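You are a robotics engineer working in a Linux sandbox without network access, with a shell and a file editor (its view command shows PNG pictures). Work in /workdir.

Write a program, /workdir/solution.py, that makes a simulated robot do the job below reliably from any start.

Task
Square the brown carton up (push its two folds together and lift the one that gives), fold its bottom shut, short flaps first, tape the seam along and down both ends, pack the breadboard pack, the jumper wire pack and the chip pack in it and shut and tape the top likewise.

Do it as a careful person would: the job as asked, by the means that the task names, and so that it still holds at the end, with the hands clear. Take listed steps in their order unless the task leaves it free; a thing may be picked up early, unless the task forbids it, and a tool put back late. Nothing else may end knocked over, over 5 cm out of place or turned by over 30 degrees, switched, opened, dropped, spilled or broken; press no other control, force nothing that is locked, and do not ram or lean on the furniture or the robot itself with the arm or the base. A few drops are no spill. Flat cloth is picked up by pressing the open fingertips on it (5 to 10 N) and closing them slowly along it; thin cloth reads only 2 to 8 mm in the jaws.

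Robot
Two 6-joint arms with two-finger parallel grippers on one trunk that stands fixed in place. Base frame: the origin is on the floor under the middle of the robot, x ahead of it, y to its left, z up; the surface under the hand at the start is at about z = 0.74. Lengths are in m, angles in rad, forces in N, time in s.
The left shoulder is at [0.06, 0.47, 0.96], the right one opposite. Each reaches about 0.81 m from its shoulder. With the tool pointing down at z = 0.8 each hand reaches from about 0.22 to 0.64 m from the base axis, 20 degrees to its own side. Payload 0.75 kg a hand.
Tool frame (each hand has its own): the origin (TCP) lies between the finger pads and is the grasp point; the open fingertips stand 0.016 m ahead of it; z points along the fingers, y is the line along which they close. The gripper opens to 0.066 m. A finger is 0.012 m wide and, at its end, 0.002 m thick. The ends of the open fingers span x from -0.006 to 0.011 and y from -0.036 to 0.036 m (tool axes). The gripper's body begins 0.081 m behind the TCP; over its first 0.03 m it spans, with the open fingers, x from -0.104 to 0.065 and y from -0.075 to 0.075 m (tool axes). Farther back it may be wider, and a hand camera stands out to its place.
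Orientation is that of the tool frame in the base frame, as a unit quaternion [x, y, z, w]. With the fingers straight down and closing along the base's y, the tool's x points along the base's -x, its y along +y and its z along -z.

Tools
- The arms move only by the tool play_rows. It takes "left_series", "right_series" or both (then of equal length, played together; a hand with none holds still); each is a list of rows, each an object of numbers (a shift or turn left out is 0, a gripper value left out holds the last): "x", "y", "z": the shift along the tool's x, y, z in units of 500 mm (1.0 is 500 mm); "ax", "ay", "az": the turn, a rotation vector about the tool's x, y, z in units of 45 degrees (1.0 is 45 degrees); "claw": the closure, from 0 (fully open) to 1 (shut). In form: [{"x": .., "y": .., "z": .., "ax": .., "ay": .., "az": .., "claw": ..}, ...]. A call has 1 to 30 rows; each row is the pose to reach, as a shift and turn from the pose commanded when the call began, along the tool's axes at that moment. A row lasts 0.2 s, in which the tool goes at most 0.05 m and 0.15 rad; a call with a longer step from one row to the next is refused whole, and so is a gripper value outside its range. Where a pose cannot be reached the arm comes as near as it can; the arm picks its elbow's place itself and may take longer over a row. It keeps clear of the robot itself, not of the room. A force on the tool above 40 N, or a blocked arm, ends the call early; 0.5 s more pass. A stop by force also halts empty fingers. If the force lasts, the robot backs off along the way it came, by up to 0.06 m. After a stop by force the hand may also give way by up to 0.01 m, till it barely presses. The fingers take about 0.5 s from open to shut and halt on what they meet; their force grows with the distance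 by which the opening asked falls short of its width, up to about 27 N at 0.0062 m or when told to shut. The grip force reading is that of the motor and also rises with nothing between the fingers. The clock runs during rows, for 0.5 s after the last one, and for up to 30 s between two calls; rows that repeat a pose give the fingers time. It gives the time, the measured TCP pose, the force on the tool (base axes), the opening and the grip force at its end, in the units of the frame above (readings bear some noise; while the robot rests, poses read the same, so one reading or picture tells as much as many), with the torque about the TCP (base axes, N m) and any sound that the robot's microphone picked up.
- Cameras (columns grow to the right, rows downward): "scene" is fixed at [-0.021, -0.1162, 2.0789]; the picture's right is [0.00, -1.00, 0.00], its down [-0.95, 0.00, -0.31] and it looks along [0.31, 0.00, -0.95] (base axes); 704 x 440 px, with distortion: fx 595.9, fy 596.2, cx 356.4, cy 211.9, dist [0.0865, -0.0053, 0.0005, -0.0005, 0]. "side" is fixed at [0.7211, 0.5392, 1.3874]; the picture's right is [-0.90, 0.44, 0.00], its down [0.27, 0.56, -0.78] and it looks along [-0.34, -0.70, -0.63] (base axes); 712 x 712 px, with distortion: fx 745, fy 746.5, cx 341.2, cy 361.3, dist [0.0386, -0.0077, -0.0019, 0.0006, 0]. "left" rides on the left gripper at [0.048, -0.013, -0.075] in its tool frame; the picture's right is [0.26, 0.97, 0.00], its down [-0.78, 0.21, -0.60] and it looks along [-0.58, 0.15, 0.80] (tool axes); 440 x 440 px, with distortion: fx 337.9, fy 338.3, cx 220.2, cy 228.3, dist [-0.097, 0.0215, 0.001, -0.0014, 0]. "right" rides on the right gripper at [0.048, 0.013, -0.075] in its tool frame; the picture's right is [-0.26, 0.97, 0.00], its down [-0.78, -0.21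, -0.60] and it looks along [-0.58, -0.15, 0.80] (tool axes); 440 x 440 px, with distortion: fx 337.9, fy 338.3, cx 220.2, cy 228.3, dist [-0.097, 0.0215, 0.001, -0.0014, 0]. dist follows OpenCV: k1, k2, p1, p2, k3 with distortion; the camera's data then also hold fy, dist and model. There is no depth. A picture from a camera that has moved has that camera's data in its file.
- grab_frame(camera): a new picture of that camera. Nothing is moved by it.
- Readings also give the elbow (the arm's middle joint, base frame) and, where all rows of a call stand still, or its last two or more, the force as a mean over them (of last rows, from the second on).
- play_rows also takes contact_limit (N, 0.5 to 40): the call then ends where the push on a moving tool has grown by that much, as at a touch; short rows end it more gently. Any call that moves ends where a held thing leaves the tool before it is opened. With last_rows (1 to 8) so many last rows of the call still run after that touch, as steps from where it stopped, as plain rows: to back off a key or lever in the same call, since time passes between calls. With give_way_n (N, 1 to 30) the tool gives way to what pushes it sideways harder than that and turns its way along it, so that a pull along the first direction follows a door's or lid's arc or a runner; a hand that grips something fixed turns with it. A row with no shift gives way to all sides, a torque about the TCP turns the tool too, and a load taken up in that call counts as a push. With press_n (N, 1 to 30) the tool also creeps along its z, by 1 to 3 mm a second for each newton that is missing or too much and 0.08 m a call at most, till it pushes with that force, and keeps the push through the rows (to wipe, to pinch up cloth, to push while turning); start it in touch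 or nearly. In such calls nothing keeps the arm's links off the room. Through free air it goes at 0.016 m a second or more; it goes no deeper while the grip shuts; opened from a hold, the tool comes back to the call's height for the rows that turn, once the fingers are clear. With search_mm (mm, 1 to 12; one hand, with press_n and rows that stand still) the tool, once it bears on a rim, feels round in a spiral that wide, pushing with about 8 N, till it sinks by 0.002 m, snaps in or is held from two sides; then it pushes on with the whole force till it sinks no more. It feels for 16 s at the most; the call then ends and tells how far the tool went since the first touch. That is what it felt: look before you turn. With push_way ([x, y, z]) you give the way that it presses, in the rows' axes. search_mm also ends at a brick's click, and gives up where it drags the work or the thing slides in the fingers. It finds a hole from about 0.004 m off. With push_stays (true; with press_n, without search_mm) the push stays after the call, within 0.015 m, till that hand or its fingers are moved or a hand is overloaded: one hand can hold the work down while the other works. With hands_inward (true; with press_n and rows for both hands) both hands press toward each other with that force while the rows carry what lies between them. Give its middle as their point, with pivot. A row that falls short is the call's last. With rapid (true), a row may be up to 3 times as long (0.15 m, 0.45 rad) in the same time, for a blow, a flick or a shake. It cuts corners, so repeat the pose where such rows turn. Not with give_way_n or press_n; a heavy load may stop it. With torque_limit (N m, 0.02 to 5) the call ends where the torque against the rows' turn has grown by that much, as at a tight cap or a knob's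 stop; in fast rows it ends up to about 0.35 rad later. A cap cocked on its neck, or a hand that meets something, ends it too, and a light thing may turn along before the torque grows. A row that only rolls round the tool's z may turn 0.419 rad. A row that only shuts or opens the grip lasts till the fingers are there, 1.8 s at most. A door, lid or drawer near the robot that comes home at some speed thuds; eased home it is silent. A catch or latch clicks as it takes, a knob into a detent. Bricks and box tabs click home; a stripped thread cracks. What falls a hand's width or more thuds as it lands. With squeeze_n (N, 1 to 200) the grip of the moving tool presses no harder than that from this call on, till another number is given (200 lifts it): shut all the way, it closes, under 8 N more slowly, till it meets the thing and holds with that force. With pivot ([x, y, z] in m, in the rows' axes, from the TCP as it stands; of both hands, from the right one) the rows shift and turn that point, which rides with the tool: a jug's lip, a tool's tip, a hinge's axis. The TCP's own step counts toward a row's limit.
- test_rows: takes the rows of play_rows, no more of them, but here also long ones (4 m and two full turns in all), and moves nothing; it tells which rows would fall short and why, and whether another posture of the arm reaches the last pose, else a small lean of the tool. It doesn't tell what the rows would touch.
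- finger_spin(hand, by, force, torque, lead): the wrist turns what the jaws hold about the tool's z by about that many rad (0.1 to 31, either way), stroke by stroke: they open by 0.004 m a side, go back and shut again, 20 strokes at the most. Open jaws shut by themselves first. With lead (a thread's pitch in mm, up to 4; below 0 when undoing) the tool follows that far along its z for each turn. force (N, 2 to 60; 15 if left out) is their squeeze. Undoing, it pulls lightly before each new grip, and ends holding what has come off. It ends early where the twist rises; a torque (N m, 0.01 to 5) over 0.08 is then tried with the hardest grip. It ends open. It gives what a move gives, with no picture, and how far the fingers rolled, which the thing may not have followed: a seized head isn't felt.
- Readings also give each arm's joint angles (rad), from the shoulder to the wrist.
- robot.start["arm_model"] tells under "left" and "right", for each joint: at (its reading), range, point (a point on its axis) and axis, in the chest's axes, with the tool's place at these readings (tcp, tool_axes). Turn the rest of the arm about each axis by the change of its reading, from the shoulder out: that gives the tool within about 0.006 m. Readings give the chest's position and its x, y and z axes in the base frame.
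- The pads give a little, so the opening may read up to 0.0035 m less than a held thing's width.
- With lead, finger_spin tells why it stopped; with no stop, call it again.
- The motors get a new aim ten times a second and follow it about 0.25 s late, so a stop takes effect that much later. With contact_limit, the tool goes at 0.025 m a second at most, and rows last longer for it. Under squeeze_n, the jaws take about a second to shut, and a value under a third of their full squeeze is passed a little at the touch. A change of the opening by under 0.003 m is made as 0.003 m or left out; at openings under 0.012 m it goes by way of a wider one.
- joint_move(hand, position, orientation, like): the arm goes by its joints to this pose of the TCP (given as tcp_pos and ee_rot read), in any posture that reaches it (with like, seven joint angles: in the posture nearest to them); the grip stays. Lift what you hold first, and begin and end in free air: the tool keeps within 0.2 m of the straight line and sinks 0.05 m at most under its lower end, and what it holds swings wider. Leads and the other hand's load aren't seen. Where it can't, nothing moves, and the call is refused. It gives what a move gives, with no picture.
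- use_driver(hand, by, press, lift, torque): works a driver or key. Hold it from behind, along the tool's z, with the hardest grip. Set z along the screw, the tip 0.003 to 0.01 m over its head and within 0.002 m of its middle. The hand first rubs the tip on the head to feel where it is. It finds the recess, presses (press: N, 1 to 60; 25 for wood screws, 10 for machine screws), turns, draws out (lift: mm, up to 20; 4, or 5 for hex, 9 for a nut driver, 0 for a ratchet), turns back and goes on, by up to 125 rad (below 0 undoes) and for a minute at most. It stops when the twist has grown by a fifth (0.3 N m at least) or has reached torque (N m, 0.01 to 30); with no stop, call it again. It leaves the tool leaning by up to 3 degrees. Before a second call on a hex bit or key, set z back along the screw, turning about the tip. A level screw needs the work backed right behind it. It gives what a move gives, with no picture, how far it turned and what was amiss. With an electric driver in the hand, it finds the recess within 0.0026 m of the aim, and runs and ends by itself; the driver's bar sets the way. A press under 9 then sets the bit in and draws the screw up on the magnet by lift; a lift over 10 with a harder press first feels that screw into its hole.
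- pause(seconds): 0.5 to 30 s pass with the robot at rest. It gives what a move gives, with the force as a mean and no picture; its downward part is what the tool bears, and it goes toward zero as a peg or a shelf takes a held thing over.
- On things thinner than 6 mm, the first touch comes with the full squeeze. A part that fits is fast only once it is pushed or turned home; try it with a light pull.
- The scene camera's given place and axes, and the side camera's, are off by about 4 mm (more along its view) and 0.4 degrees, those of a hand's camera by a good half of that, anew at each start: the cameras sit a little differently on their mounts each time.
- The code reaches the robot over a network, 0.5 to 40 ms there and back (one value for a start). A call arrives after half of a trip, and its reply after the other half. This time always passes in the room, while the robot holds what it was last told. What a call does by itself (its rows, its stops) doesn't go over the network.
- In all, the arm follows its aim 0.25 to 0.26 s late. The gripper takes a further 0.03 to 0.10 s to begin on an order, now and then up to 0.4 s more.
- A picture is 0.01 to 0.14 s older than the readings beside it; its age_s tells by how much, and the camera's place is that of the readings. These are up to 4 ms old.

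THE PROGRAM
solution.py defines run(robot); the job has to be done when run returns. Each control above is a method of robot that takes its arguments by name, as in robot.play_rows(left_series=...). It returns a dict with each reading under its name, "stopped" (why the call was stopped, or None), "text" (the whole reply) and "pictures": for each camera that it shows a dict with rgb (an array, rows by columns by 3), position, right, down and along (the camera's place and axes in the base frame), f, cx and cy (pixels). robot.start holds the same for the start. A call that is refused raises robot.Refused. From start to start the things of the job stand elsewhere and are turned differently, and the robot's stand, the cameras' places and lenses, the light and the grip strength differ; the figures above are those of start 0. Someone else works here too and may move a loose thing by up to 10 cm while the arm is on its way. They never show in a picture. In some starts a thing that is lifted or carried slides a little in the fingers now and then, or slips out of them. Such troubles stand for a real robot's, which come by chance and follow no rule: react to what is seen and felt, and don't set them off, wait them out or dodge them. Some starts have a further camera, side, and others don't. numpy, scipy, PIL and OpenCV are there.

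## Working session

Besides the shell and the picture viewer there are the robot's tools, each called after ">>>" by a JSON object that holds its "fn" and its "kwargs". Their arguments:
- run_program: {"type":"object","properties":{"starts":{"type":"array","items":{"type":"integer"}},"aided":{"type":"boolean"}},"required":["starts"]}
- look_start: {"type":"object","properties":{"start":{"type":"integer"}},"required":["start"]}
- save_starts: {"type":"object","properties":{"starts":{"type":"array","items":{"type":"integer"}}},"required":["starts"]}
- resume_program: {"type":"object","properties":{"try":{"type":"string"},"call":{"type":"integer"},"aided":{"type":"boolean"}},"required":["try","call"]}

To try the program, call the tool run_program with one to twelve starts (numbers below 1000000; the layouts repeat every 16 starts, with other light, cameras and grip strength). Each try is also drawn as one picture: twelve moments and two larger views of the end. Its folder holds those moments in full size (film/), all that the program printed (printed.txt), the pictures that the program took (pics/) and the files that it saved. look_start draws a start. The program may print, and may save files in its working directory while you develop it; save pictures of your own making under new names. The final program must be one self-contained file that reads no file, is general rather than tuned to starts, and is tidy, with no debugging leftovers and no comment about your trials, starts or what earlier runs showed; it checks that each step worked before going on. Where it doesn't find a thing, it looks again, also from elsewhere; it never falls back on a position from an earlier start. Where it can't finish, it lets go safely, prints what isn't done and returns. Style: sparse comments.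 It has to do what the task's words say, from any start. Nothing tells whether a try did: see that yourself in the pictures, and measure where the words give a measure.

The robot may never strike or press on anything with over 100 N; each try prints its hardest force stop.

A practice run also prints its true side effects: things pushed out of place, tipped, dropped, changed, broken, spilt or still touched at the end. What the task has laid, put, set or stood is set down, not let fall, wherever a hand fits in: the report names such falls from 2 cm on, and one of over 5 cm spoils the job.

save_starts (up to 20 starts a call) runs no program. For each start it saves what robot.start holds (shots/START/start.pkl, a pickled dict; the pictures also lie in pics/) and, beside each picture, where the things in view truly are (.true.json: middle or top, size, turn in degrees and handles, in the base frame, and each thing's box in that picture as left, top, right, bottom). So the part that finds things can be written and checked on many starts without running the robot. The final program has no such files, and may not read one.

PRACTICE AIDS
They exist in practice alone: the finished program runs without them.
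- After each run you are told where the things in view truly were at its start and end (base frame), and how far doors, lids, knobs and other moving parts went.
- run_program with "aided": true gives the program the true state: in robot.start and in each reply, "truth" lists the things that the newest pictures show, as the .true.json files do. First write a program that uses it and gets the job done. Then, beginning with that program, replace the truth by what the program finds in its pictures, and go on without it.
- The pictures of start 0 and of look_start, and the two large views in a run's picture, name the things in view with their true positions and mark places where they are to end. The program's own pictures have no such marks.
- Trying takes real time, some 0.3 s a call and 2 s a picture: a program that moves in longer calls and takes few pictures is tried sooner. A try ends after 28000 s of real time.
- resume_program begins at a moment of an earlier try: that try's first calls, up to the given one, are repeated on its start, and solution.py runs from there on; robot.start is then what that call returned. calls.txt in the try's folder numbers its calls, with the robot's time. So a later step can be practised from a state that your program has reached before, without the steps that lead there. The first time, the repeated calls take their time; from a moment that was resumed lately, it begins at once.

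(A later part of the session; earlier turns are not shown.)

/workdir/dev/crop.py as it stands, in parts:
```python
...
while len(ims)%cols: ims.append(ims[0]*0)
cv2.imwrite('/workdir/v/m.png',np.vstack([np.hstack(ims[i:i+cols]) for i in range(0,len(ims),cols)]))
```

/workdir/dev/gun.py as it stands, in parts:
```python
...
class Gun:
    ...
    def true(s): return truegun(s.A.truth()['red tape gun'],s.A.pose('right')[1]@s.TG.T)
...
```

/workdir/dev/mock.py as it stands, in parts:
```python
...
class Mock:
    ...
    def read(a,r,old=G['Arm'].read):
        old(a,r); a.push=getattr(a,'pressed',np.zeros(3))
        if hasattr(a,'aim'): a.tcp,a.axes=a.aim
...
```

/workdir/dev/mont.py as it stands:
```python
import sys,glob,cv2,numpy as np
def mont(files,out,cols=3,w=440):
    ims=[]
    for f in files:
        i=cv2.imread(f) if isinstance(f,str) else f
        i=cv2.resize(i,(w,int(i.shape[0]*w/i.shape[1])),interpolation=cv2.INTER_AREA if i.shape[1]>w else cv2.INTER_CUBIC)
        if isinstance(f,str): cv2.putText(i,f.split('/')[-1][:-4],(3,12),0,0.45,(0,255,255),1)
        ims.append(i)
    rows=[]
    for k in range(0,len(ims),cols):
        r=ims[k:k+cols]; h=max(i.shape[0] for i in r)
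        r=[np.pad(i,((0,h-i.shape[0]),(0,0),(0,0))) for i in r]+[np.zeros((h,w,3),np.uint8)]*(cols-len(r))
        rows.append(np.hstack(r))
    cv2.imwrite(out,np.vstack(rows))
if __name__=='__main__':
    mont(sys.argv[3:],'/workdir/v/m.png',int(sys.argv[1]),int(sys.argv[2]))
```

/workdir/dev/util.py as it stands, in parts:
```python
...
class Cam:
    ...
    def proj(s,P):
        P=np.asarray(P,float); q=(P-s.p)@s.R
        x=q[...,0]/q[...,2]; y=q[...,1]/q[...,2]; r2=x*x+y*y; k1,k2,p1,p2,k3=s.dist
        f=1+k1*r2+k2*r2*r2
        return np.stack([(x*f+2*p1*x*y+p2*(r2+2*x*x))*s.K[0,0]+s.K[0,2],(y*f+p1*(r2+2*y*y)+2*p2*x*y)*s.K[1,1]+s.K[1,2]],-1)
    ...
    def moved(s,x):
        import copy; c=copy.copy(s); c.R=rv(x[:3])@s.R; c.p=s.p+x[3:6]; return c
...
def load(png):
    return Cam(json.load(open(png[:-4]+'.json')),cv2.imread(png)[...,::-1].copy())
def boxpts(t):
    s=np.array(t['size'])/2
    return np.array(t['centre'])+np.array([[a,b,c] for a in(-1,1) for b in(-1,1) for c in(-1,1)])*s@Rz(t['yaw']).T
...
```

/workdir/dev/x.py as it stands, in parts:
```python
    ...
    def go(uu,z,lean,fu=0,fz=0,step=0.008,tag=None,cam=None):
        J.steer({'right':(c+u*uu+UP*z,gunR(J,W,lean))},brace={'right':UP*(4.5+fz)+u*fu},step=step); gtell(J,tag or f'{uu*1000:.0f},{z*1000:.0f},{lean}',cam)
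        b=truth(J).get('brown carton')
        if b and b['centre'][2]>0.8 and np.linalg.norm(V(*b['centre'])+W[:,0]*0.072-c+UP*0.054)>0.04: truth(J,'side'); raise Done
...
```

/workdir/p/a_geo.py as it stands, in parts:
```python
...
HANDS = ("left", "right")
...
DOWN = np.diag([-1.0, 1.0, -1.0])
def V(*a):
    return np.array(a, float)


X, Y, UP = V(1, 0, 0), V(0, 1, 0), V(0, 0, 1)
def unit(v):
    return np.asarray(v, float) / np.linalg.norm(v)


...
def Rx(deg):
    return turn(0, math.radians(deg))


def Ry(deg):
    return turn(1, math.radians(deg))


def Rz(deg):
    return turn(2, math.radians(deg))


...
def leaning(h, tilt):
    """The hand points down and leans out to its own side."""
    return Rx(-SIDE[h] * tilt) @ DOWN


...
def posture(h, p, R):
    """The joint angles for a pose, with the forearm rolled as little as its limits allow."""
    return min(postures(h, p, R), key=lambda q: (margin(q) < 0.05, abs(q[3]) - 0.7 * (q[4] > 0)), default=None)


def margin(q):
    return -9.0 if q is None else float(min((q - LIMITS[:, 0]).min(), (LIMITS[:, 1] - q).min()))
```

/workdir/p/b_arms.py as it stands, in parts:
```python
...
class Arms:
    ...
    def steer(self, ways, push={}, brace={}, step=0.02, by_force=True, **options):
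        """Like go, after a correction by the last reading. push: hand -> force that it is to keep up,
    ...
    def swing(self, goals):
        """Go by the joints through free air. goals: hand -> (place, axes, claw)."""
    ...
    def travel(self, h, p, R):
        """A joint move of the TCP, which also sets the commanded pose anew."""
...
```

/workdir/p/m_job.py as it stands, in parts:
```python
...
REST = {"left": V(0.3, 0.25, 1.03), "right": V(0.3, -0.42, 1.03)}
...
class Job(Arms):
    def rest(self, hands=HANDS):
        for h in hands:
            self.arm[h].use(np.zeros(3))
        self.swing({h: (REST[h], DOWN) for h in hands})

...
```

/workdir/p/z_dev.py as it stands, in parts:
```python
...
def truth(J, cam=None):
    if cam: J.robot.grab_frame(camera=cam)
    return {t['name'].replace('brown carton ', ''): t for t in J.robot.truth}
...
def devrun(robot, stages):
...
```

```bash
cd /workdir; cat > dev/last.py <<'E'
# last.py size cols spec...: spec = cam:index[:x0,y0,w]; from the newest run (or RUN)
import cv2,numpy as np,glob,sys,os
R=sorted(glob.glob('/workdir/runs/%s*'%(os.environ.get('RUN','').zfill(3) if os.environ.get('RUN') else '')))[-1]+'/pics/'
S,C=int(sys.argv[1]),int(sys.argv[2]); ims=[]
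for sp in sys.argv[3:]:
    p=sp.split(':'); fs=sorted(glob.glob(R+'*_'+p[0]+'.png'),key=lambda f:int(os.path.basename(f).split('_')[0]))
    fs=eval('fs[%s]'%p[1].replace('..',':')); fs=[fs] if isinstance(fs,str) else fs
    for f in fs:
        a=cv2.imread(f)
        if len(p)>2: x,y,w=map(int,p[2].split(',')); a=a[y:y+w,x:x+w]
        a=cv2.resize(a,(S,S),interpolation=cv2.INTER_CUBIC); cv2.putText(a,os.path.basename(f)[:-4],(3,14),0,0.5,(0,255,255),1); ims.append(a)
while len(ims)%C: ims.append(ims[0]*0)
cv2.imwrite('/workdir/v/m.png',np.vstack([np.hstack(ims[i:i+C]) for i in range(0,len(ims),C)]))
E
python3 dev/last.py 420 3 left:-1 side:-5..:220,60,450
```

```text
(no output)
```

View /workdir/v/m.png

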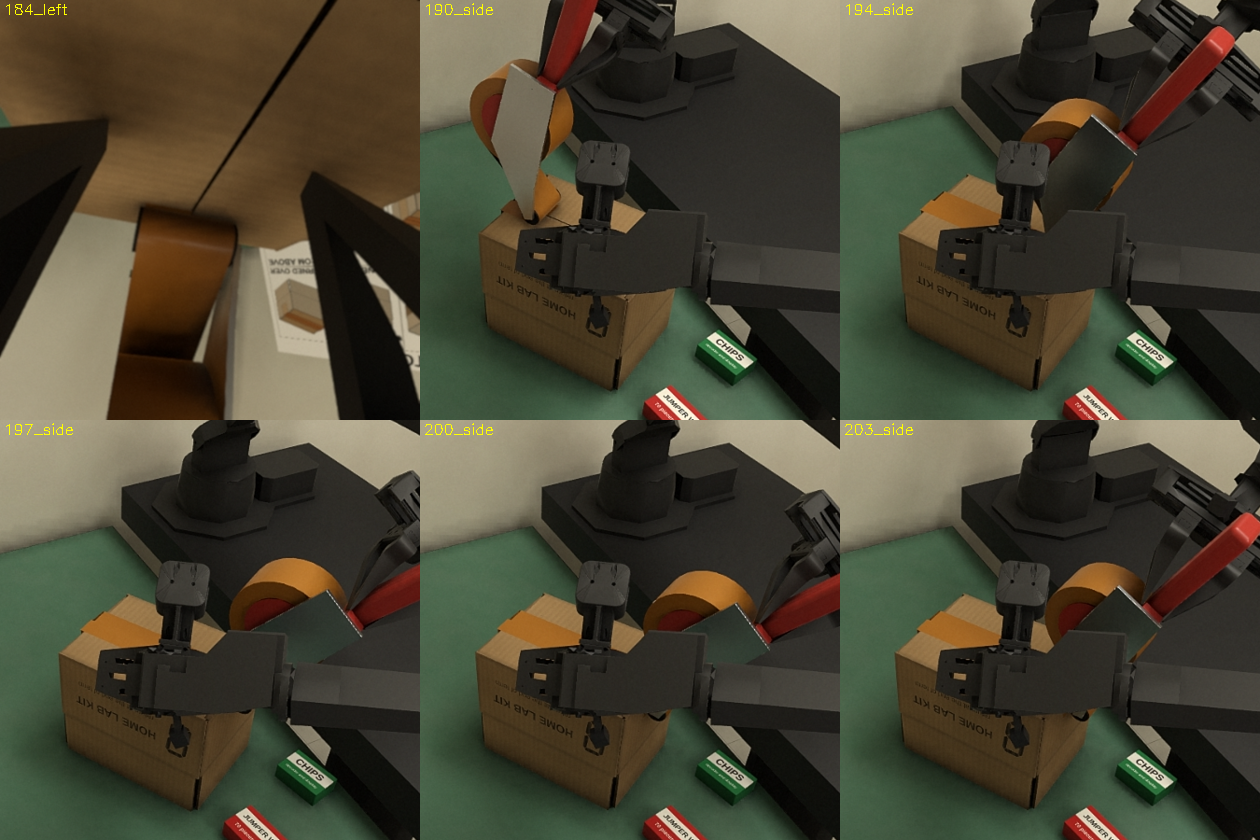

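```bash
cd /workdir
cat dev/util.py; python3 - <<'E'
import json,glob
for f in sorted(glob.glob('shots/6/pics/*left*.true.json')): print(open(f).read()[:700])
E
```

```text
import sys,json,pickle,glob,os
sys.path.insert(0,'/workdir/dev')
from base import *
from mont import mont
from scipy.optimize import least_squares
class Cam:
    def __init__(s,d,rgb=None):
        s.p=np.array(d['position'],float); R=np.column_stack([d['right'],d['down'],d['along']]).astype(float)
        u,_,vt=np.linalg.svd(R); s.R=u@vt
        s.K=np.array([[d['f'],0,d['cx']],[0,d.get('fy',d['f']),d['cy']],[0,0,1.]]); s.dist=np.array(d.get('dist',[0]*5),float)
        s.rgb=d.get('rgb') if rgb is None else rgb
    def proj(s,P):
        P=np.asarray(P,float); q=(P-s.p)@s.R
        x=q[...,0]/q[...,2]; y=q[...,1]/q[...,2]; r2=x*x+y*y; k1,k2,p1,p2,k3=s.dist
        f=1+k1*r2+k2*r2*r2
        return np.stack([(x*f+2*p1*x*y+p2*(r2+2*x*x))*s.K[0,0]+s.K[0,2],(y*f+p1*(r2+2*y*y)+2*p2*x*y)*s.K[1,1]+s.K[1,2]],-1)
    def ray(s,uv):
        n=cv2.undistortPoints(np.asarray(uv,float).reshape(-1,1,2),s.K,s.dist).reshape(-1,2)
        return np.c_[n,np.ones(len(n))]@s.R.T
    def onz(s,uv,z):
        r=s.ray(uv); return s.p+r*((z-s.p[2])/r[:,2])[:,None]
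    def moved(s,x):
        import copy; c=copy.copy(s); c.R=rv(x[:3])@s.R; c.p=s.p+x[3:6]; return c
    def ortho(s,o,ex,ey,w,h,res):
        u,v=np.meshgrid(np.arange(w)-w/2,np.arange(h)-h/2)
        P=np.asarray(o)+u[...,None]*res*np.asarray(ex)+v[...,None]*res*np.asarray(ey)
        m=s.proj(P).astype(np.float32)
        return cv2.remap(s.rgb,m[...,0],m[...,1],cv2.INTER_CUBIC)
def load(png):
    return Cam(json.load(open(png[:-4]+'.json')),cv2.imread(png)[...,::-1].copy())
def boxpts(t):
    s=np.array(t['size'])/2
    return np.array(t['centre'])+np.array([[a,b,c] for a in(-1,1) for b in(-1,1) for c in(-1,1)])*s@Rz(t['yaw']).T
exec(open('/workdir/dev/kin.py').read())
{"time_s": 0.0, "things": [{"name": "brown carton", "centre": [0.311, -0.117, 0.742], "size": [0.2, 0.101, 0.004], "yaw": -91.0, "tilt": 0, "foot_top_z": [0.74, 0.743], "box": [66, -5, 75, 65]}, {"name": "breadboard pack", "centre": [0.513, 0.094, 0.75], "size": [0.092, 0.057, 0.02], "yaw": -108.0, "tilt": 0, "foot_top_z": [0.74, 0.76], "box": [118, 168, 204, 239]}, {"name": "brown carton inside", "top": [0.267, -0.116, 0.813], "size": [0.188, 0.128], "yaw": -91.0}, {"name": "jumper wire pack", "centre": [0.334, 0.111, 0.753], "size": [0.086, 0.044, 0.026], "yaw": 100.0, "tilt": 0, "foot_top_z": [0.74, 0.766], "box": [151, 32, 242, 83]}, {"name": "chip pack", "centre": [0.224, 0.051, 0.752],
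```

```bash
cd /workdir; python3 - <<'E'
exec(open('dev/util.py').read())
for n in range(16):
  out=''
  S=pickle.load(open(f'shots/{n}/start.pkl','rb'))
  for cam in ('left','right','scene','side'):
    f=glob.glob(f'shots/{n}/pics/*{cam}.png')[0]; C=load(f); h,w=C.rgb.shape[:2]
    T=[t for t in json.load(open(f[:-4]+'.true.json'))['things'] if 'box' in t and ('pack' in t['name'] or 'carton' in t['name']) and 'centre' in t]
    def res(x):
        c=C.moved(np.r_[x,0,0,0]); r=[]
        for t in T:
            p=c.proj(boxpts(t)); b=np.r_[p.min(0),p.max(0)]; B=np.array(t['box'])
            if 'pack' in t['name'] and B[:2].min()>2 and B[2]<w-2 and B[3]<h-2: r+=list(b-B)
        return np.r_[r,x*10]
    s=least_squares(res,np.zeros(3),loss='soft_l1'); k=len(s.fun)//4
    A=Rot.from_quat(S[cam+'_ee_rot']).as_matrix() if cam in HANDS else C.R
    out+=f'| {cam} n{k} '+(','.join(f'{a:.1f}' for a in np.degrees(A.T@s.x))+f' r{np.abs(s.fun[:-3]).mean():.1f} ' if k else '')
  print(n,out)
E
```

```text
Traceback (most recent call last):
  File "<stdin>", line 14, in <module>
  File "<stdin>", line 11, in res
  File "<string>", line 32, in boxpts
KeyError: 'size'
```

```bash
cd /workdir; cat > dev/camerr.py <<'E'
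exec(open('dev/util.py').read())
for n in range(16):
  out=''
  S=pickle.load(open(f'shots/{n}/start.pkl','rb'))
  for cam in ('left','right','scene','side'):
    f=glob.glob(f'shots/{n}/pics/*{cam}.png')[0]; C=load(f); h,w=C.rgb.shape[:2]
    T=[t for t in json.load(open(f[:-4]+'.true.json'))['things'] if 'box' in t and 'pack' in t['name'] and 'size' in t]
    def res(x):
        c=C.moved(np.r_[x,0,0,0]); r=[]
        for t in T:
            p=c.proj(boxpts(t)); b=np.r_[p.min(0),p.max(0)]; B=np.array(t['box'])
            if B[:2].min()>2 and B[2]<w-2 and B[3]<h-2: r+=list(b-B)
        return np.r_[r,x*10]
    s=least_squares(res,np.zeros(3),loss='soft_l1'); k=len(s.fun)//4
    A=Rot.from_quat(S[cam+'_ee_rot']).as_matrix() if cam in HANDS else C.R
    out+=f'| {cam} n{k} '+(','.join(f'{a:.1f}' for a in np.degrees(A.T@s.x))+f' r{np.abs(s.fun[:-3]).mean():.1f} ' if k else '')
  print(n,out)
E
python3 dev/camerr.py
```

```text
0 | left n2 -1.3,0.9,1.3 r0.4 | right n1 -3.2,-2.2,-1.4 r5.0 | scene n3 -0.1,-0.0,-0.1 r0.6 | side n3 0.1,0.3,-0.2 r0.4 
1 | left n2 0.9,-2.1,-1.1 r0.4 | right n0 | scene n3 -0.3,0.4,0.2 r1.3 | side n3 -0.1,0.1,-0.0 r0.9 
2 | left n2 4.7,4.2,-2.5 r1.0 | right n0 | scene n3 0.0,0.3,0.7 r0.4 | side n2 0.1,0.1,-0.5 r1.3 
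3 | left n2 -2.6,1.5,0.7 r1.1 | right n1 1.2,0.5,3.7 r1.8 | scene n3 0.5,-0.3,-0.2 r0.4 | side n3 -0.0,0.0,-0.4 r0.3 
4 | left n3 3.1,1.5,-0.2 r0.9 | right n0 | scene n3 0.2,0.4,-0.0 r0.9 | side n3 0.1,0.0,0.1 r0.6 
5 | left n2 -1.2,-0.1,0.9 r0.5 | right n0 | scene n3 0.1,0.0,-0.5 r1.1 | side n3 0.2,-0.4,0.3 r0.5 
6 | left n2 -3.2,2.2,3.5 r0.5 | right n0 | scene n3 -0.2,-0.1,0.0 r0.6 | side n3 -0.0,0.1,-0.2 r0.7 
7 | left n3 -4.9,1.0,2.2 r0.4 | right n0 | scene n2 0.3,-0.5,0.4 r0.8 | side n3 -0.2,-0.1,-0.1 r0.4 
8 | left n2 -0.0,-2.0,-0.5 r0.6 | right n0 | scene n3 -0.4,0.0,0.7 r5.7 | side n3 -0.0,-0.2,-0.2 r2.1 
9 | left n2 2.0,0.3,-1.1 r0.5 | right n0 | scene n3 0.3,-0.4,-0.6 r2.8 | side n3 -0.1,0.2,0.0 r15.1 
10 | left n3 -0.0,-0.7,-1.9 r0.5 | right n0 | scene n3 -0.2,0.2,-0.0 r0.3 | side n2 0.1,-0.3,-1.4 r1.0 
11 | left n2 -1.8,-0.1,-3.1 r0.3 | right n0 | scene n3 0.1,0.5,0.7 r1.7 | side n3 -0.2,-0.1,0.1 r0.6 
12 | left n3 -0.7,-0.4,1.8 r0.7 | right n0 | scene n3 0.1,-0.1,0.1 r4.2 | side n3 -0.0,0.1,-0.0 r1.0 
13 | left n3 1.4,1.1,-1.7 r0.5 | right n0 | scene n3 -0.1,0.0,0.3 r0.3 | side n3 0.1,-0.4,0.3 r0.5 
14 | left n2 -2.5,-1.0,-3.3 r0.5 | right n0 | scene n3 -0.3,-0.2,-0.4 r6.1 | side n3 0.0,-0.2,-0.1 r0.5 
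15 | left n2 -0.6,0.6,1.9 r1.4 | right n0 | scene n3 0.1,-0.0,0.3 r0.9 | side n3 0.1,-0.2,-0.1 r0.4 
```

```bash
cd /workdir; cat > dev/x3.py <<'E'
exec_ok=1
EYE={'left':(V(0.048,-0.013,-0.075),unit(V(-0.58,0.15,0.8))),'right':(V(0.048,0.013,-0.075),unit(V(-0.58,-0.15,0.8)))}
def s_home(J):
    for h in HANDS: J.travel(h, REST[h], DOWN)
def s_views(J):
    truth(J,'scene'); truth(J,'side')
    for l,r in ((((0.33,0.1,0.98),Rz(-20)),((0.33,-0.25,0.98),Rz(20))),
                (((0.35,0.12,0.92),Rx(-35)@Rz(-30)),((0.35,-0.33,0.92),Rx(35)@Rz(30))),
                (((0.4,0.08,0.95),Rx(-25)@Rz(-100)),((0.4,-0.3,0.95),Rx(25)@Rz(100))),
                (((0.3,0.15,0.98),Ry(25)@Rz(-10)),((0.3,-0.2,0.98),Ry(25)))):
        J.swing({'left':(V(*l[0]),l[1]@DOWN),'right':(V(*r[0]),r[1]@DOWN)}); truth(J,'left'); truth(J,'right')
    J.rest()
def s_pick(J):
    T=truth(J,'side'); T.update(truth(J,'scene')); t=T['jumper wire pack']; y=(t['yaw']+135)%180-135
    A=Rz(y)@DOWN; p=V(*t['centre']); g=T.get('red tape gun') or G0; B=Rz(g['yaw'])@Ry(-38)@DOWN; q=V(*g['centre'])+Rz(g['yaw'])@V(-0.047,-0.018,-0.003)
    J.swing({'left':(p+UP*0.08,A,0),'right':(q+UP*0.08,B,0)}); truth(J,'left'); truth(J,'right'); T=truth(J,'side')
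    t=T['jumper wire pack']; y=(t['yaw']+135)%180-135; A=Rz(y)@DOWN; p=V(*t['centre'])
    J.steer({'left':(p+UP*0.06,A)}); J.steer({'left':(p+UP*0.008,),'right':(q,)}); J.steer({h:(None,None,1) for h in HANDS},hold=5)
    J.go({'left':(p+UP*0.15,),'right':(q+UP*0.25,)}); truth(J,'scene')
def s_move(J):
    import random; random.seed(1); U=random.uniform
    for k in range(22):
        goals={}
        for h in HANDS:
            for _ in range(500):
                p=V(U(0.3,0.5),U(0,0.2),U(0.88,1.0)) if h=='left' else V(U(0.3,0.45),U(-0.42,-0.25),U(1.02,1.1))
                R=Rx(-U(0,70))@Ry(U(-40,20))@Rz(U(-120,120))@DOWN if h=='left' else Rz(U(-10,40))@Ry(U(-50,0))@Rx(U(-15,15))@DOWN
                q=posture(h,p,R)
                if margin(q)>0.3 and q[4]>0.4 and abs(q[3])<1.6: break
            goals[h]=(p,R)
        J.swing(goals)
        if 'jumper wire pack' not in truth(J) or 'red tape gun' not in truth(J): truth(J,'side' if k%2 else 'scene')
        if k%5==0: truth(J,'scene')
def run(robot):
    global G0; G0=[t for t in robot.start['truth'] if 'gun' in t['name']][0]
    devrun(robot,[('home',s_home),('views',s_views),('pick',s_pick),('move',s_move)])
E
./mk dev/x3.py; for n in 2 7; do python3 dev/mock.py $n | tail -3 | cut -c1-400; done
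```

```text
mock ok, t=105
singular: 21r:0.36
mock ok, t=104
```

>>> {"fn": "run_program", "kwargs": {"starts": [2,7], "aided": true}}

```text
start 2: the program ran to its end; ended at 111 s after 55 calls; force stops 0; side effects: kit gun is still touched; kit wires is still touched; picture: runs/050_start2/film.png
truly, at the start (base frame, m): brown carton middle [0.365, -0.16, 0.742], turned -90.0 degrees; breadboard pack middle [0.525, 0.026, 0.75], turned -21.0 degrees; brown carton inside top [0.32, -0.16, 0.813], turned -90.0 degrees; jumper wire pack middle [0.411, 0.013, 0.753], turned -96.0 degrees; chip pack middle [0.282, -0.017, 0.752], turned -15.0 degrees; brown carton left wall middle [0.365, -0.13, 0.748], turned to 2.0 degrees (shut 90.0, open 0.0); brown carton back wall middle [0.365, -0.3, 0.751], turned to 178.0 degrees (shut 90.0, open 0.0); brown carton back bottom flap middle [0.279, -0.3, 0.751], turned to 0.0 degrees (shut 90.0, open 0.0); brown carton left bottom flap middle [0.283, -0.13, 0.748], turned to 0.0 degrees (shut 90.0, open 0.0); brown carton left top flap middle [0.447, -0.13, 0.748], turned to 0.0 degrees (shut 90.0, open 0.0); brown carton back top flap middle [0.451, -0.3, 0.751], turned to 0.0 degrees (shut 90.0, open 0.0); brown carton front bottom flap middle [0.279, -0.16, 0.742], turned to 0.0 degrees (shut 90.0, open 0.0); brown carton front top flap middle [0.451, -0.16, 0.742], turned to 0.0 degrees (shut 90.0, open 0.0); red tape gun middle [0.414, -0.511, 0.769], turned 10.0 degrees; red meter lead middle [0.57, 0.358, 0.806]; black meter lead middle [0.577, 0.356, 0.806]
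truly, at the end (base frame, m): brown carton middle [0.365, -0.16, 0.742], turned -90.0 degrees; breadboard pack middle [0.525, 0.026, 0.75], turned -21.0 degrees; brown carton inside top [0.32, -0.16, 0.813], turned -90.0 degrees; jumper wire pack middle [0.514, 0.119, 0.963], turned 26.0 degrees; chip pack middle [0.282, -0.017, 0.752], turned -15.0 degrees; red tape gun middle [0.365, -0.362, 0.999], turned 5.0 degrees; brown carton back wall middle [0.365, -0.3, 0.751], turned to 178.0 degrees (shut 90.0, open 0.0); red meter lead middle [0.57, 0.358, 0.806]; black meter lead middle [0.577, 0.356, 0.806]; brown carton back bottom flap middle [0.279, -0.3, 0.751], turned to 0.0 degrees (shut 90.0, open 0.0); red meter probe middle [0.596, 0.36, 0.806], turned -90.0 degrees; brown carton back top flap middle [0.451, -0.3, 0.751], turned to 0.0 degrees (shut 90.0, open 0.0); brown carton left top flap middle [0.447, -0.13, 0.748], turned to 0.0 degrees (shut 90.0, open 0.0); black meter probe middle [0.596, 0.415, 0.806], turned -90.0 degrees; brown carton front bottom flap middle [0.279, -0.16, 0.742], turned to 0.0 degrees (shut 90.0, open 0.0); brown carton left wall middle [0.365, -0.13, 0.748], turned to 2.0 degrees (shut 90.0, open 0.0)
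truly, parts that move: brown carton left wall turns from 90 (shut) to 0 (open) degrees: 2 at the start, 2 to 2 on the way, 2 at the end; brown carton back wall turns from 90 (shut) to 0 (open) degrees: 178 at the start, 178 to 178 on the way, 178 at the end; brown carton back bottom flap turns from 90 (shut) to 0 (open) degrees: 0 at the start, 0 to 0 on the way, 0 at the end; brown carton left bottom flap turns from 90 (shut) to 0 (open) degrees: 0 at the start, 0 to 0 on the way, 0 at the end; brown carton left top flap turns from 90 (shut) to 0 (open) degrees: 0 at the start, 0 to 0 on the way, 0 at the end; brown carton back top flap turns from 90 (shut) to 0 (open) degrees: 0 at the start, 0 to 0 on the way, 0 at the end; brown carton front bottom flap turns from 90 (shut) to 0 (open) degrees: 0 at the start, 0 to 0 on the way, 0 at the end; brown carton front top flap turns from 90 (shut) to 0 (open) degrees: 0 at the start, 0 to 0 on the way, 0 at the end

start 7: the program ran to its end; ended at 109 s after 55 calls; force stops 0; side effects: kit gun is still touched; kit wires is still touched; picture: runs/050_start7/film.png
truly, at the start (base frame, m): brown carton middle [0.362, -0.149, 0.742], turned -113.0 degrees; breadboard pack middle [0.525, -0.008, 0.75], turned -11.0 degrees; brown carton inside top [0.321, -0.132, 0.813], turned -113.0 degrees; jumper wire pack middle [0.411, 0.019, 0.753], turned -162.0 degrees; chip pack middle [0.388, 0.096, 0.752], turned 8.0 degrees; brown carton back top flap middle [0.386, -0.312, 0.751], turned to 0.0 degrees (shut 90.0, open 0.0); brown carton back wall middle [0.306, -0.278, 0.751], turned to 178.0 degrees (shut 90.0, open 0.0); brown carton front top flap middle [0.441, -0.184, 0.742], turned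 to 0.0 degrees (shut 90.0, open 0.0); brown carton left top flap middle [0.45, -0.154, 0.748], turned to 0.0 degrees (shut 90.0, open 0.0); brown carton back bottom flap middle [0.227, -0.244, 0.751], turned to 0.0 degrees (shut 90.0, open 0.0); brown carton left wall middle [0.374, -0.122, 0.748], turned to 2.0 degrees (shut 90.0, open 0.0); brown carton front bottom flap middle [0.283, -0.115, 0.742], turned to 0.0 degrees (shut 90.0, open 0.0); brown carton left bottom flap middle [0.298, -0.089, 0.748], turned to 0.0 degrees (shut 90.0, open 0.0); red tape gun middle [0.499, -0.485, 0.769], turned 15.0 degrees
truly, at the end (base frame, m): brown carton middle [0.362, -0.149, 0.742], turned -113.0 degrees; breadboard pack middle [0.525, -0.008, 0.75], turned -11.0 degrees; brown carton inside top [0.321, -0.132, 0.813], turned -113.0 degrees; jumper wire pack middle [0.493, 0.097, 0.945], turned -158.0 degrees; chip pack middle [0.388, 0.096, 0.752], turned 8.0 degrees; red tape gun middle [0.386, -0.358, 0.996], turned 2.0 degrees; brown carton back top flap middle [0.386, -0.312, 0.751], turned to 0.0 degrees (shut 90.0, open 0.0); brown carton back wall middle [0.306, -0.278, 0.751], turned to 178.0 degrees (shut 90.0, open 0.0); red meter lead middle [0.57, 0.358, 0.806]; black meter lead middle [0.577, 0.356, 0.806]; red meter probe middle [0.596, 0.36, 0.806], turned -90.0 degrees; brown carton back bottom flap middle [0.227, -0.244, 0.751], turned to 0.0 degrees (shut 90.0, open 0.0); brown carton left wall middle [0.374, -0.122, 0.748], turned to 2.0 degrees (shut 90.0, open 0.0); brown carton left top flap middle [0.45, -0.154, 0.748], turned to 0.0 degrees (shut 90.0, open 0.0); brown carton left bottom flap middle [0.298, -0.089, 0.748], turned to 0.0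 degrees (shut 90.0, open 0.0); brown carton front top flap middle [0.441, -0.184, 0.742], turned to 0.0 degrees (shut 90.0, open 0.0)
truly, parts that move: brown carton back top flap turns from 90 (shut) to 0 (open) degrees: 0 at the start, 0 to 0 on the way, 0 at the end; brown carton back wall turns from 90 (shut) to 0 (open) degrees: 178 at the start, 178 to 178 on the way, 178 at the end; brown carton front top flap turns from 90 (shut) to 0 (open) degrees: 0 at the start, 0 to 0 on the way, 0 at the end; brown carton left top flap turns from 90 (shut) to 0 (open) degrees: 0 at the start, 0 to 0 on the way, 0 at the end; brown carton back bottom flap turns from 90 (shut) to 0 (open) degrees: 0 at the start, 0 to 0 on the way, 0 at the end; brown carton left wall turns from 90 (shut) to 0 (open) degrees: 2 at the start, 2 to 2 on the way, 2 at the end; brown carton front bottom flap turns from 90 (shut) to 0 (open) degrees: 0 at the start, 0 to 0 on the way, 0 at the end; brown carton left bottom flap turns from 90 (shut) to 0 (open) degrees: 0 at the start, 0 to 0 on the way, 0 at the end
```

```bash
cd /workdir; ls; ls p dev; wc p/*.py
```

```text
dev
mk
mm
p
pics
runs
shots
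solution.py
start0
v
dev:
base.py
cal.py
camerr.py
crop.py
e1.py
e2.py
e3.py
e4.py
env.py
fit.py
g1.py
gun.py
kin.py
last.py
layouts.py
lg.py
mock.py
mont.py
s1.py
s2.py
sq.py
tail.py
util.py
x.py
x2.py
x3.py

p:
a_geo.py
b_arms.py
m_job.py
z_dev.py
  134   563  3550 p/a_geo.py
  212  1292  9934 p/b_arms.py
  204  1563 10878 p/m_job.py
   50   397  3065 p/z_dev.py
  600  3815 27427 total
```

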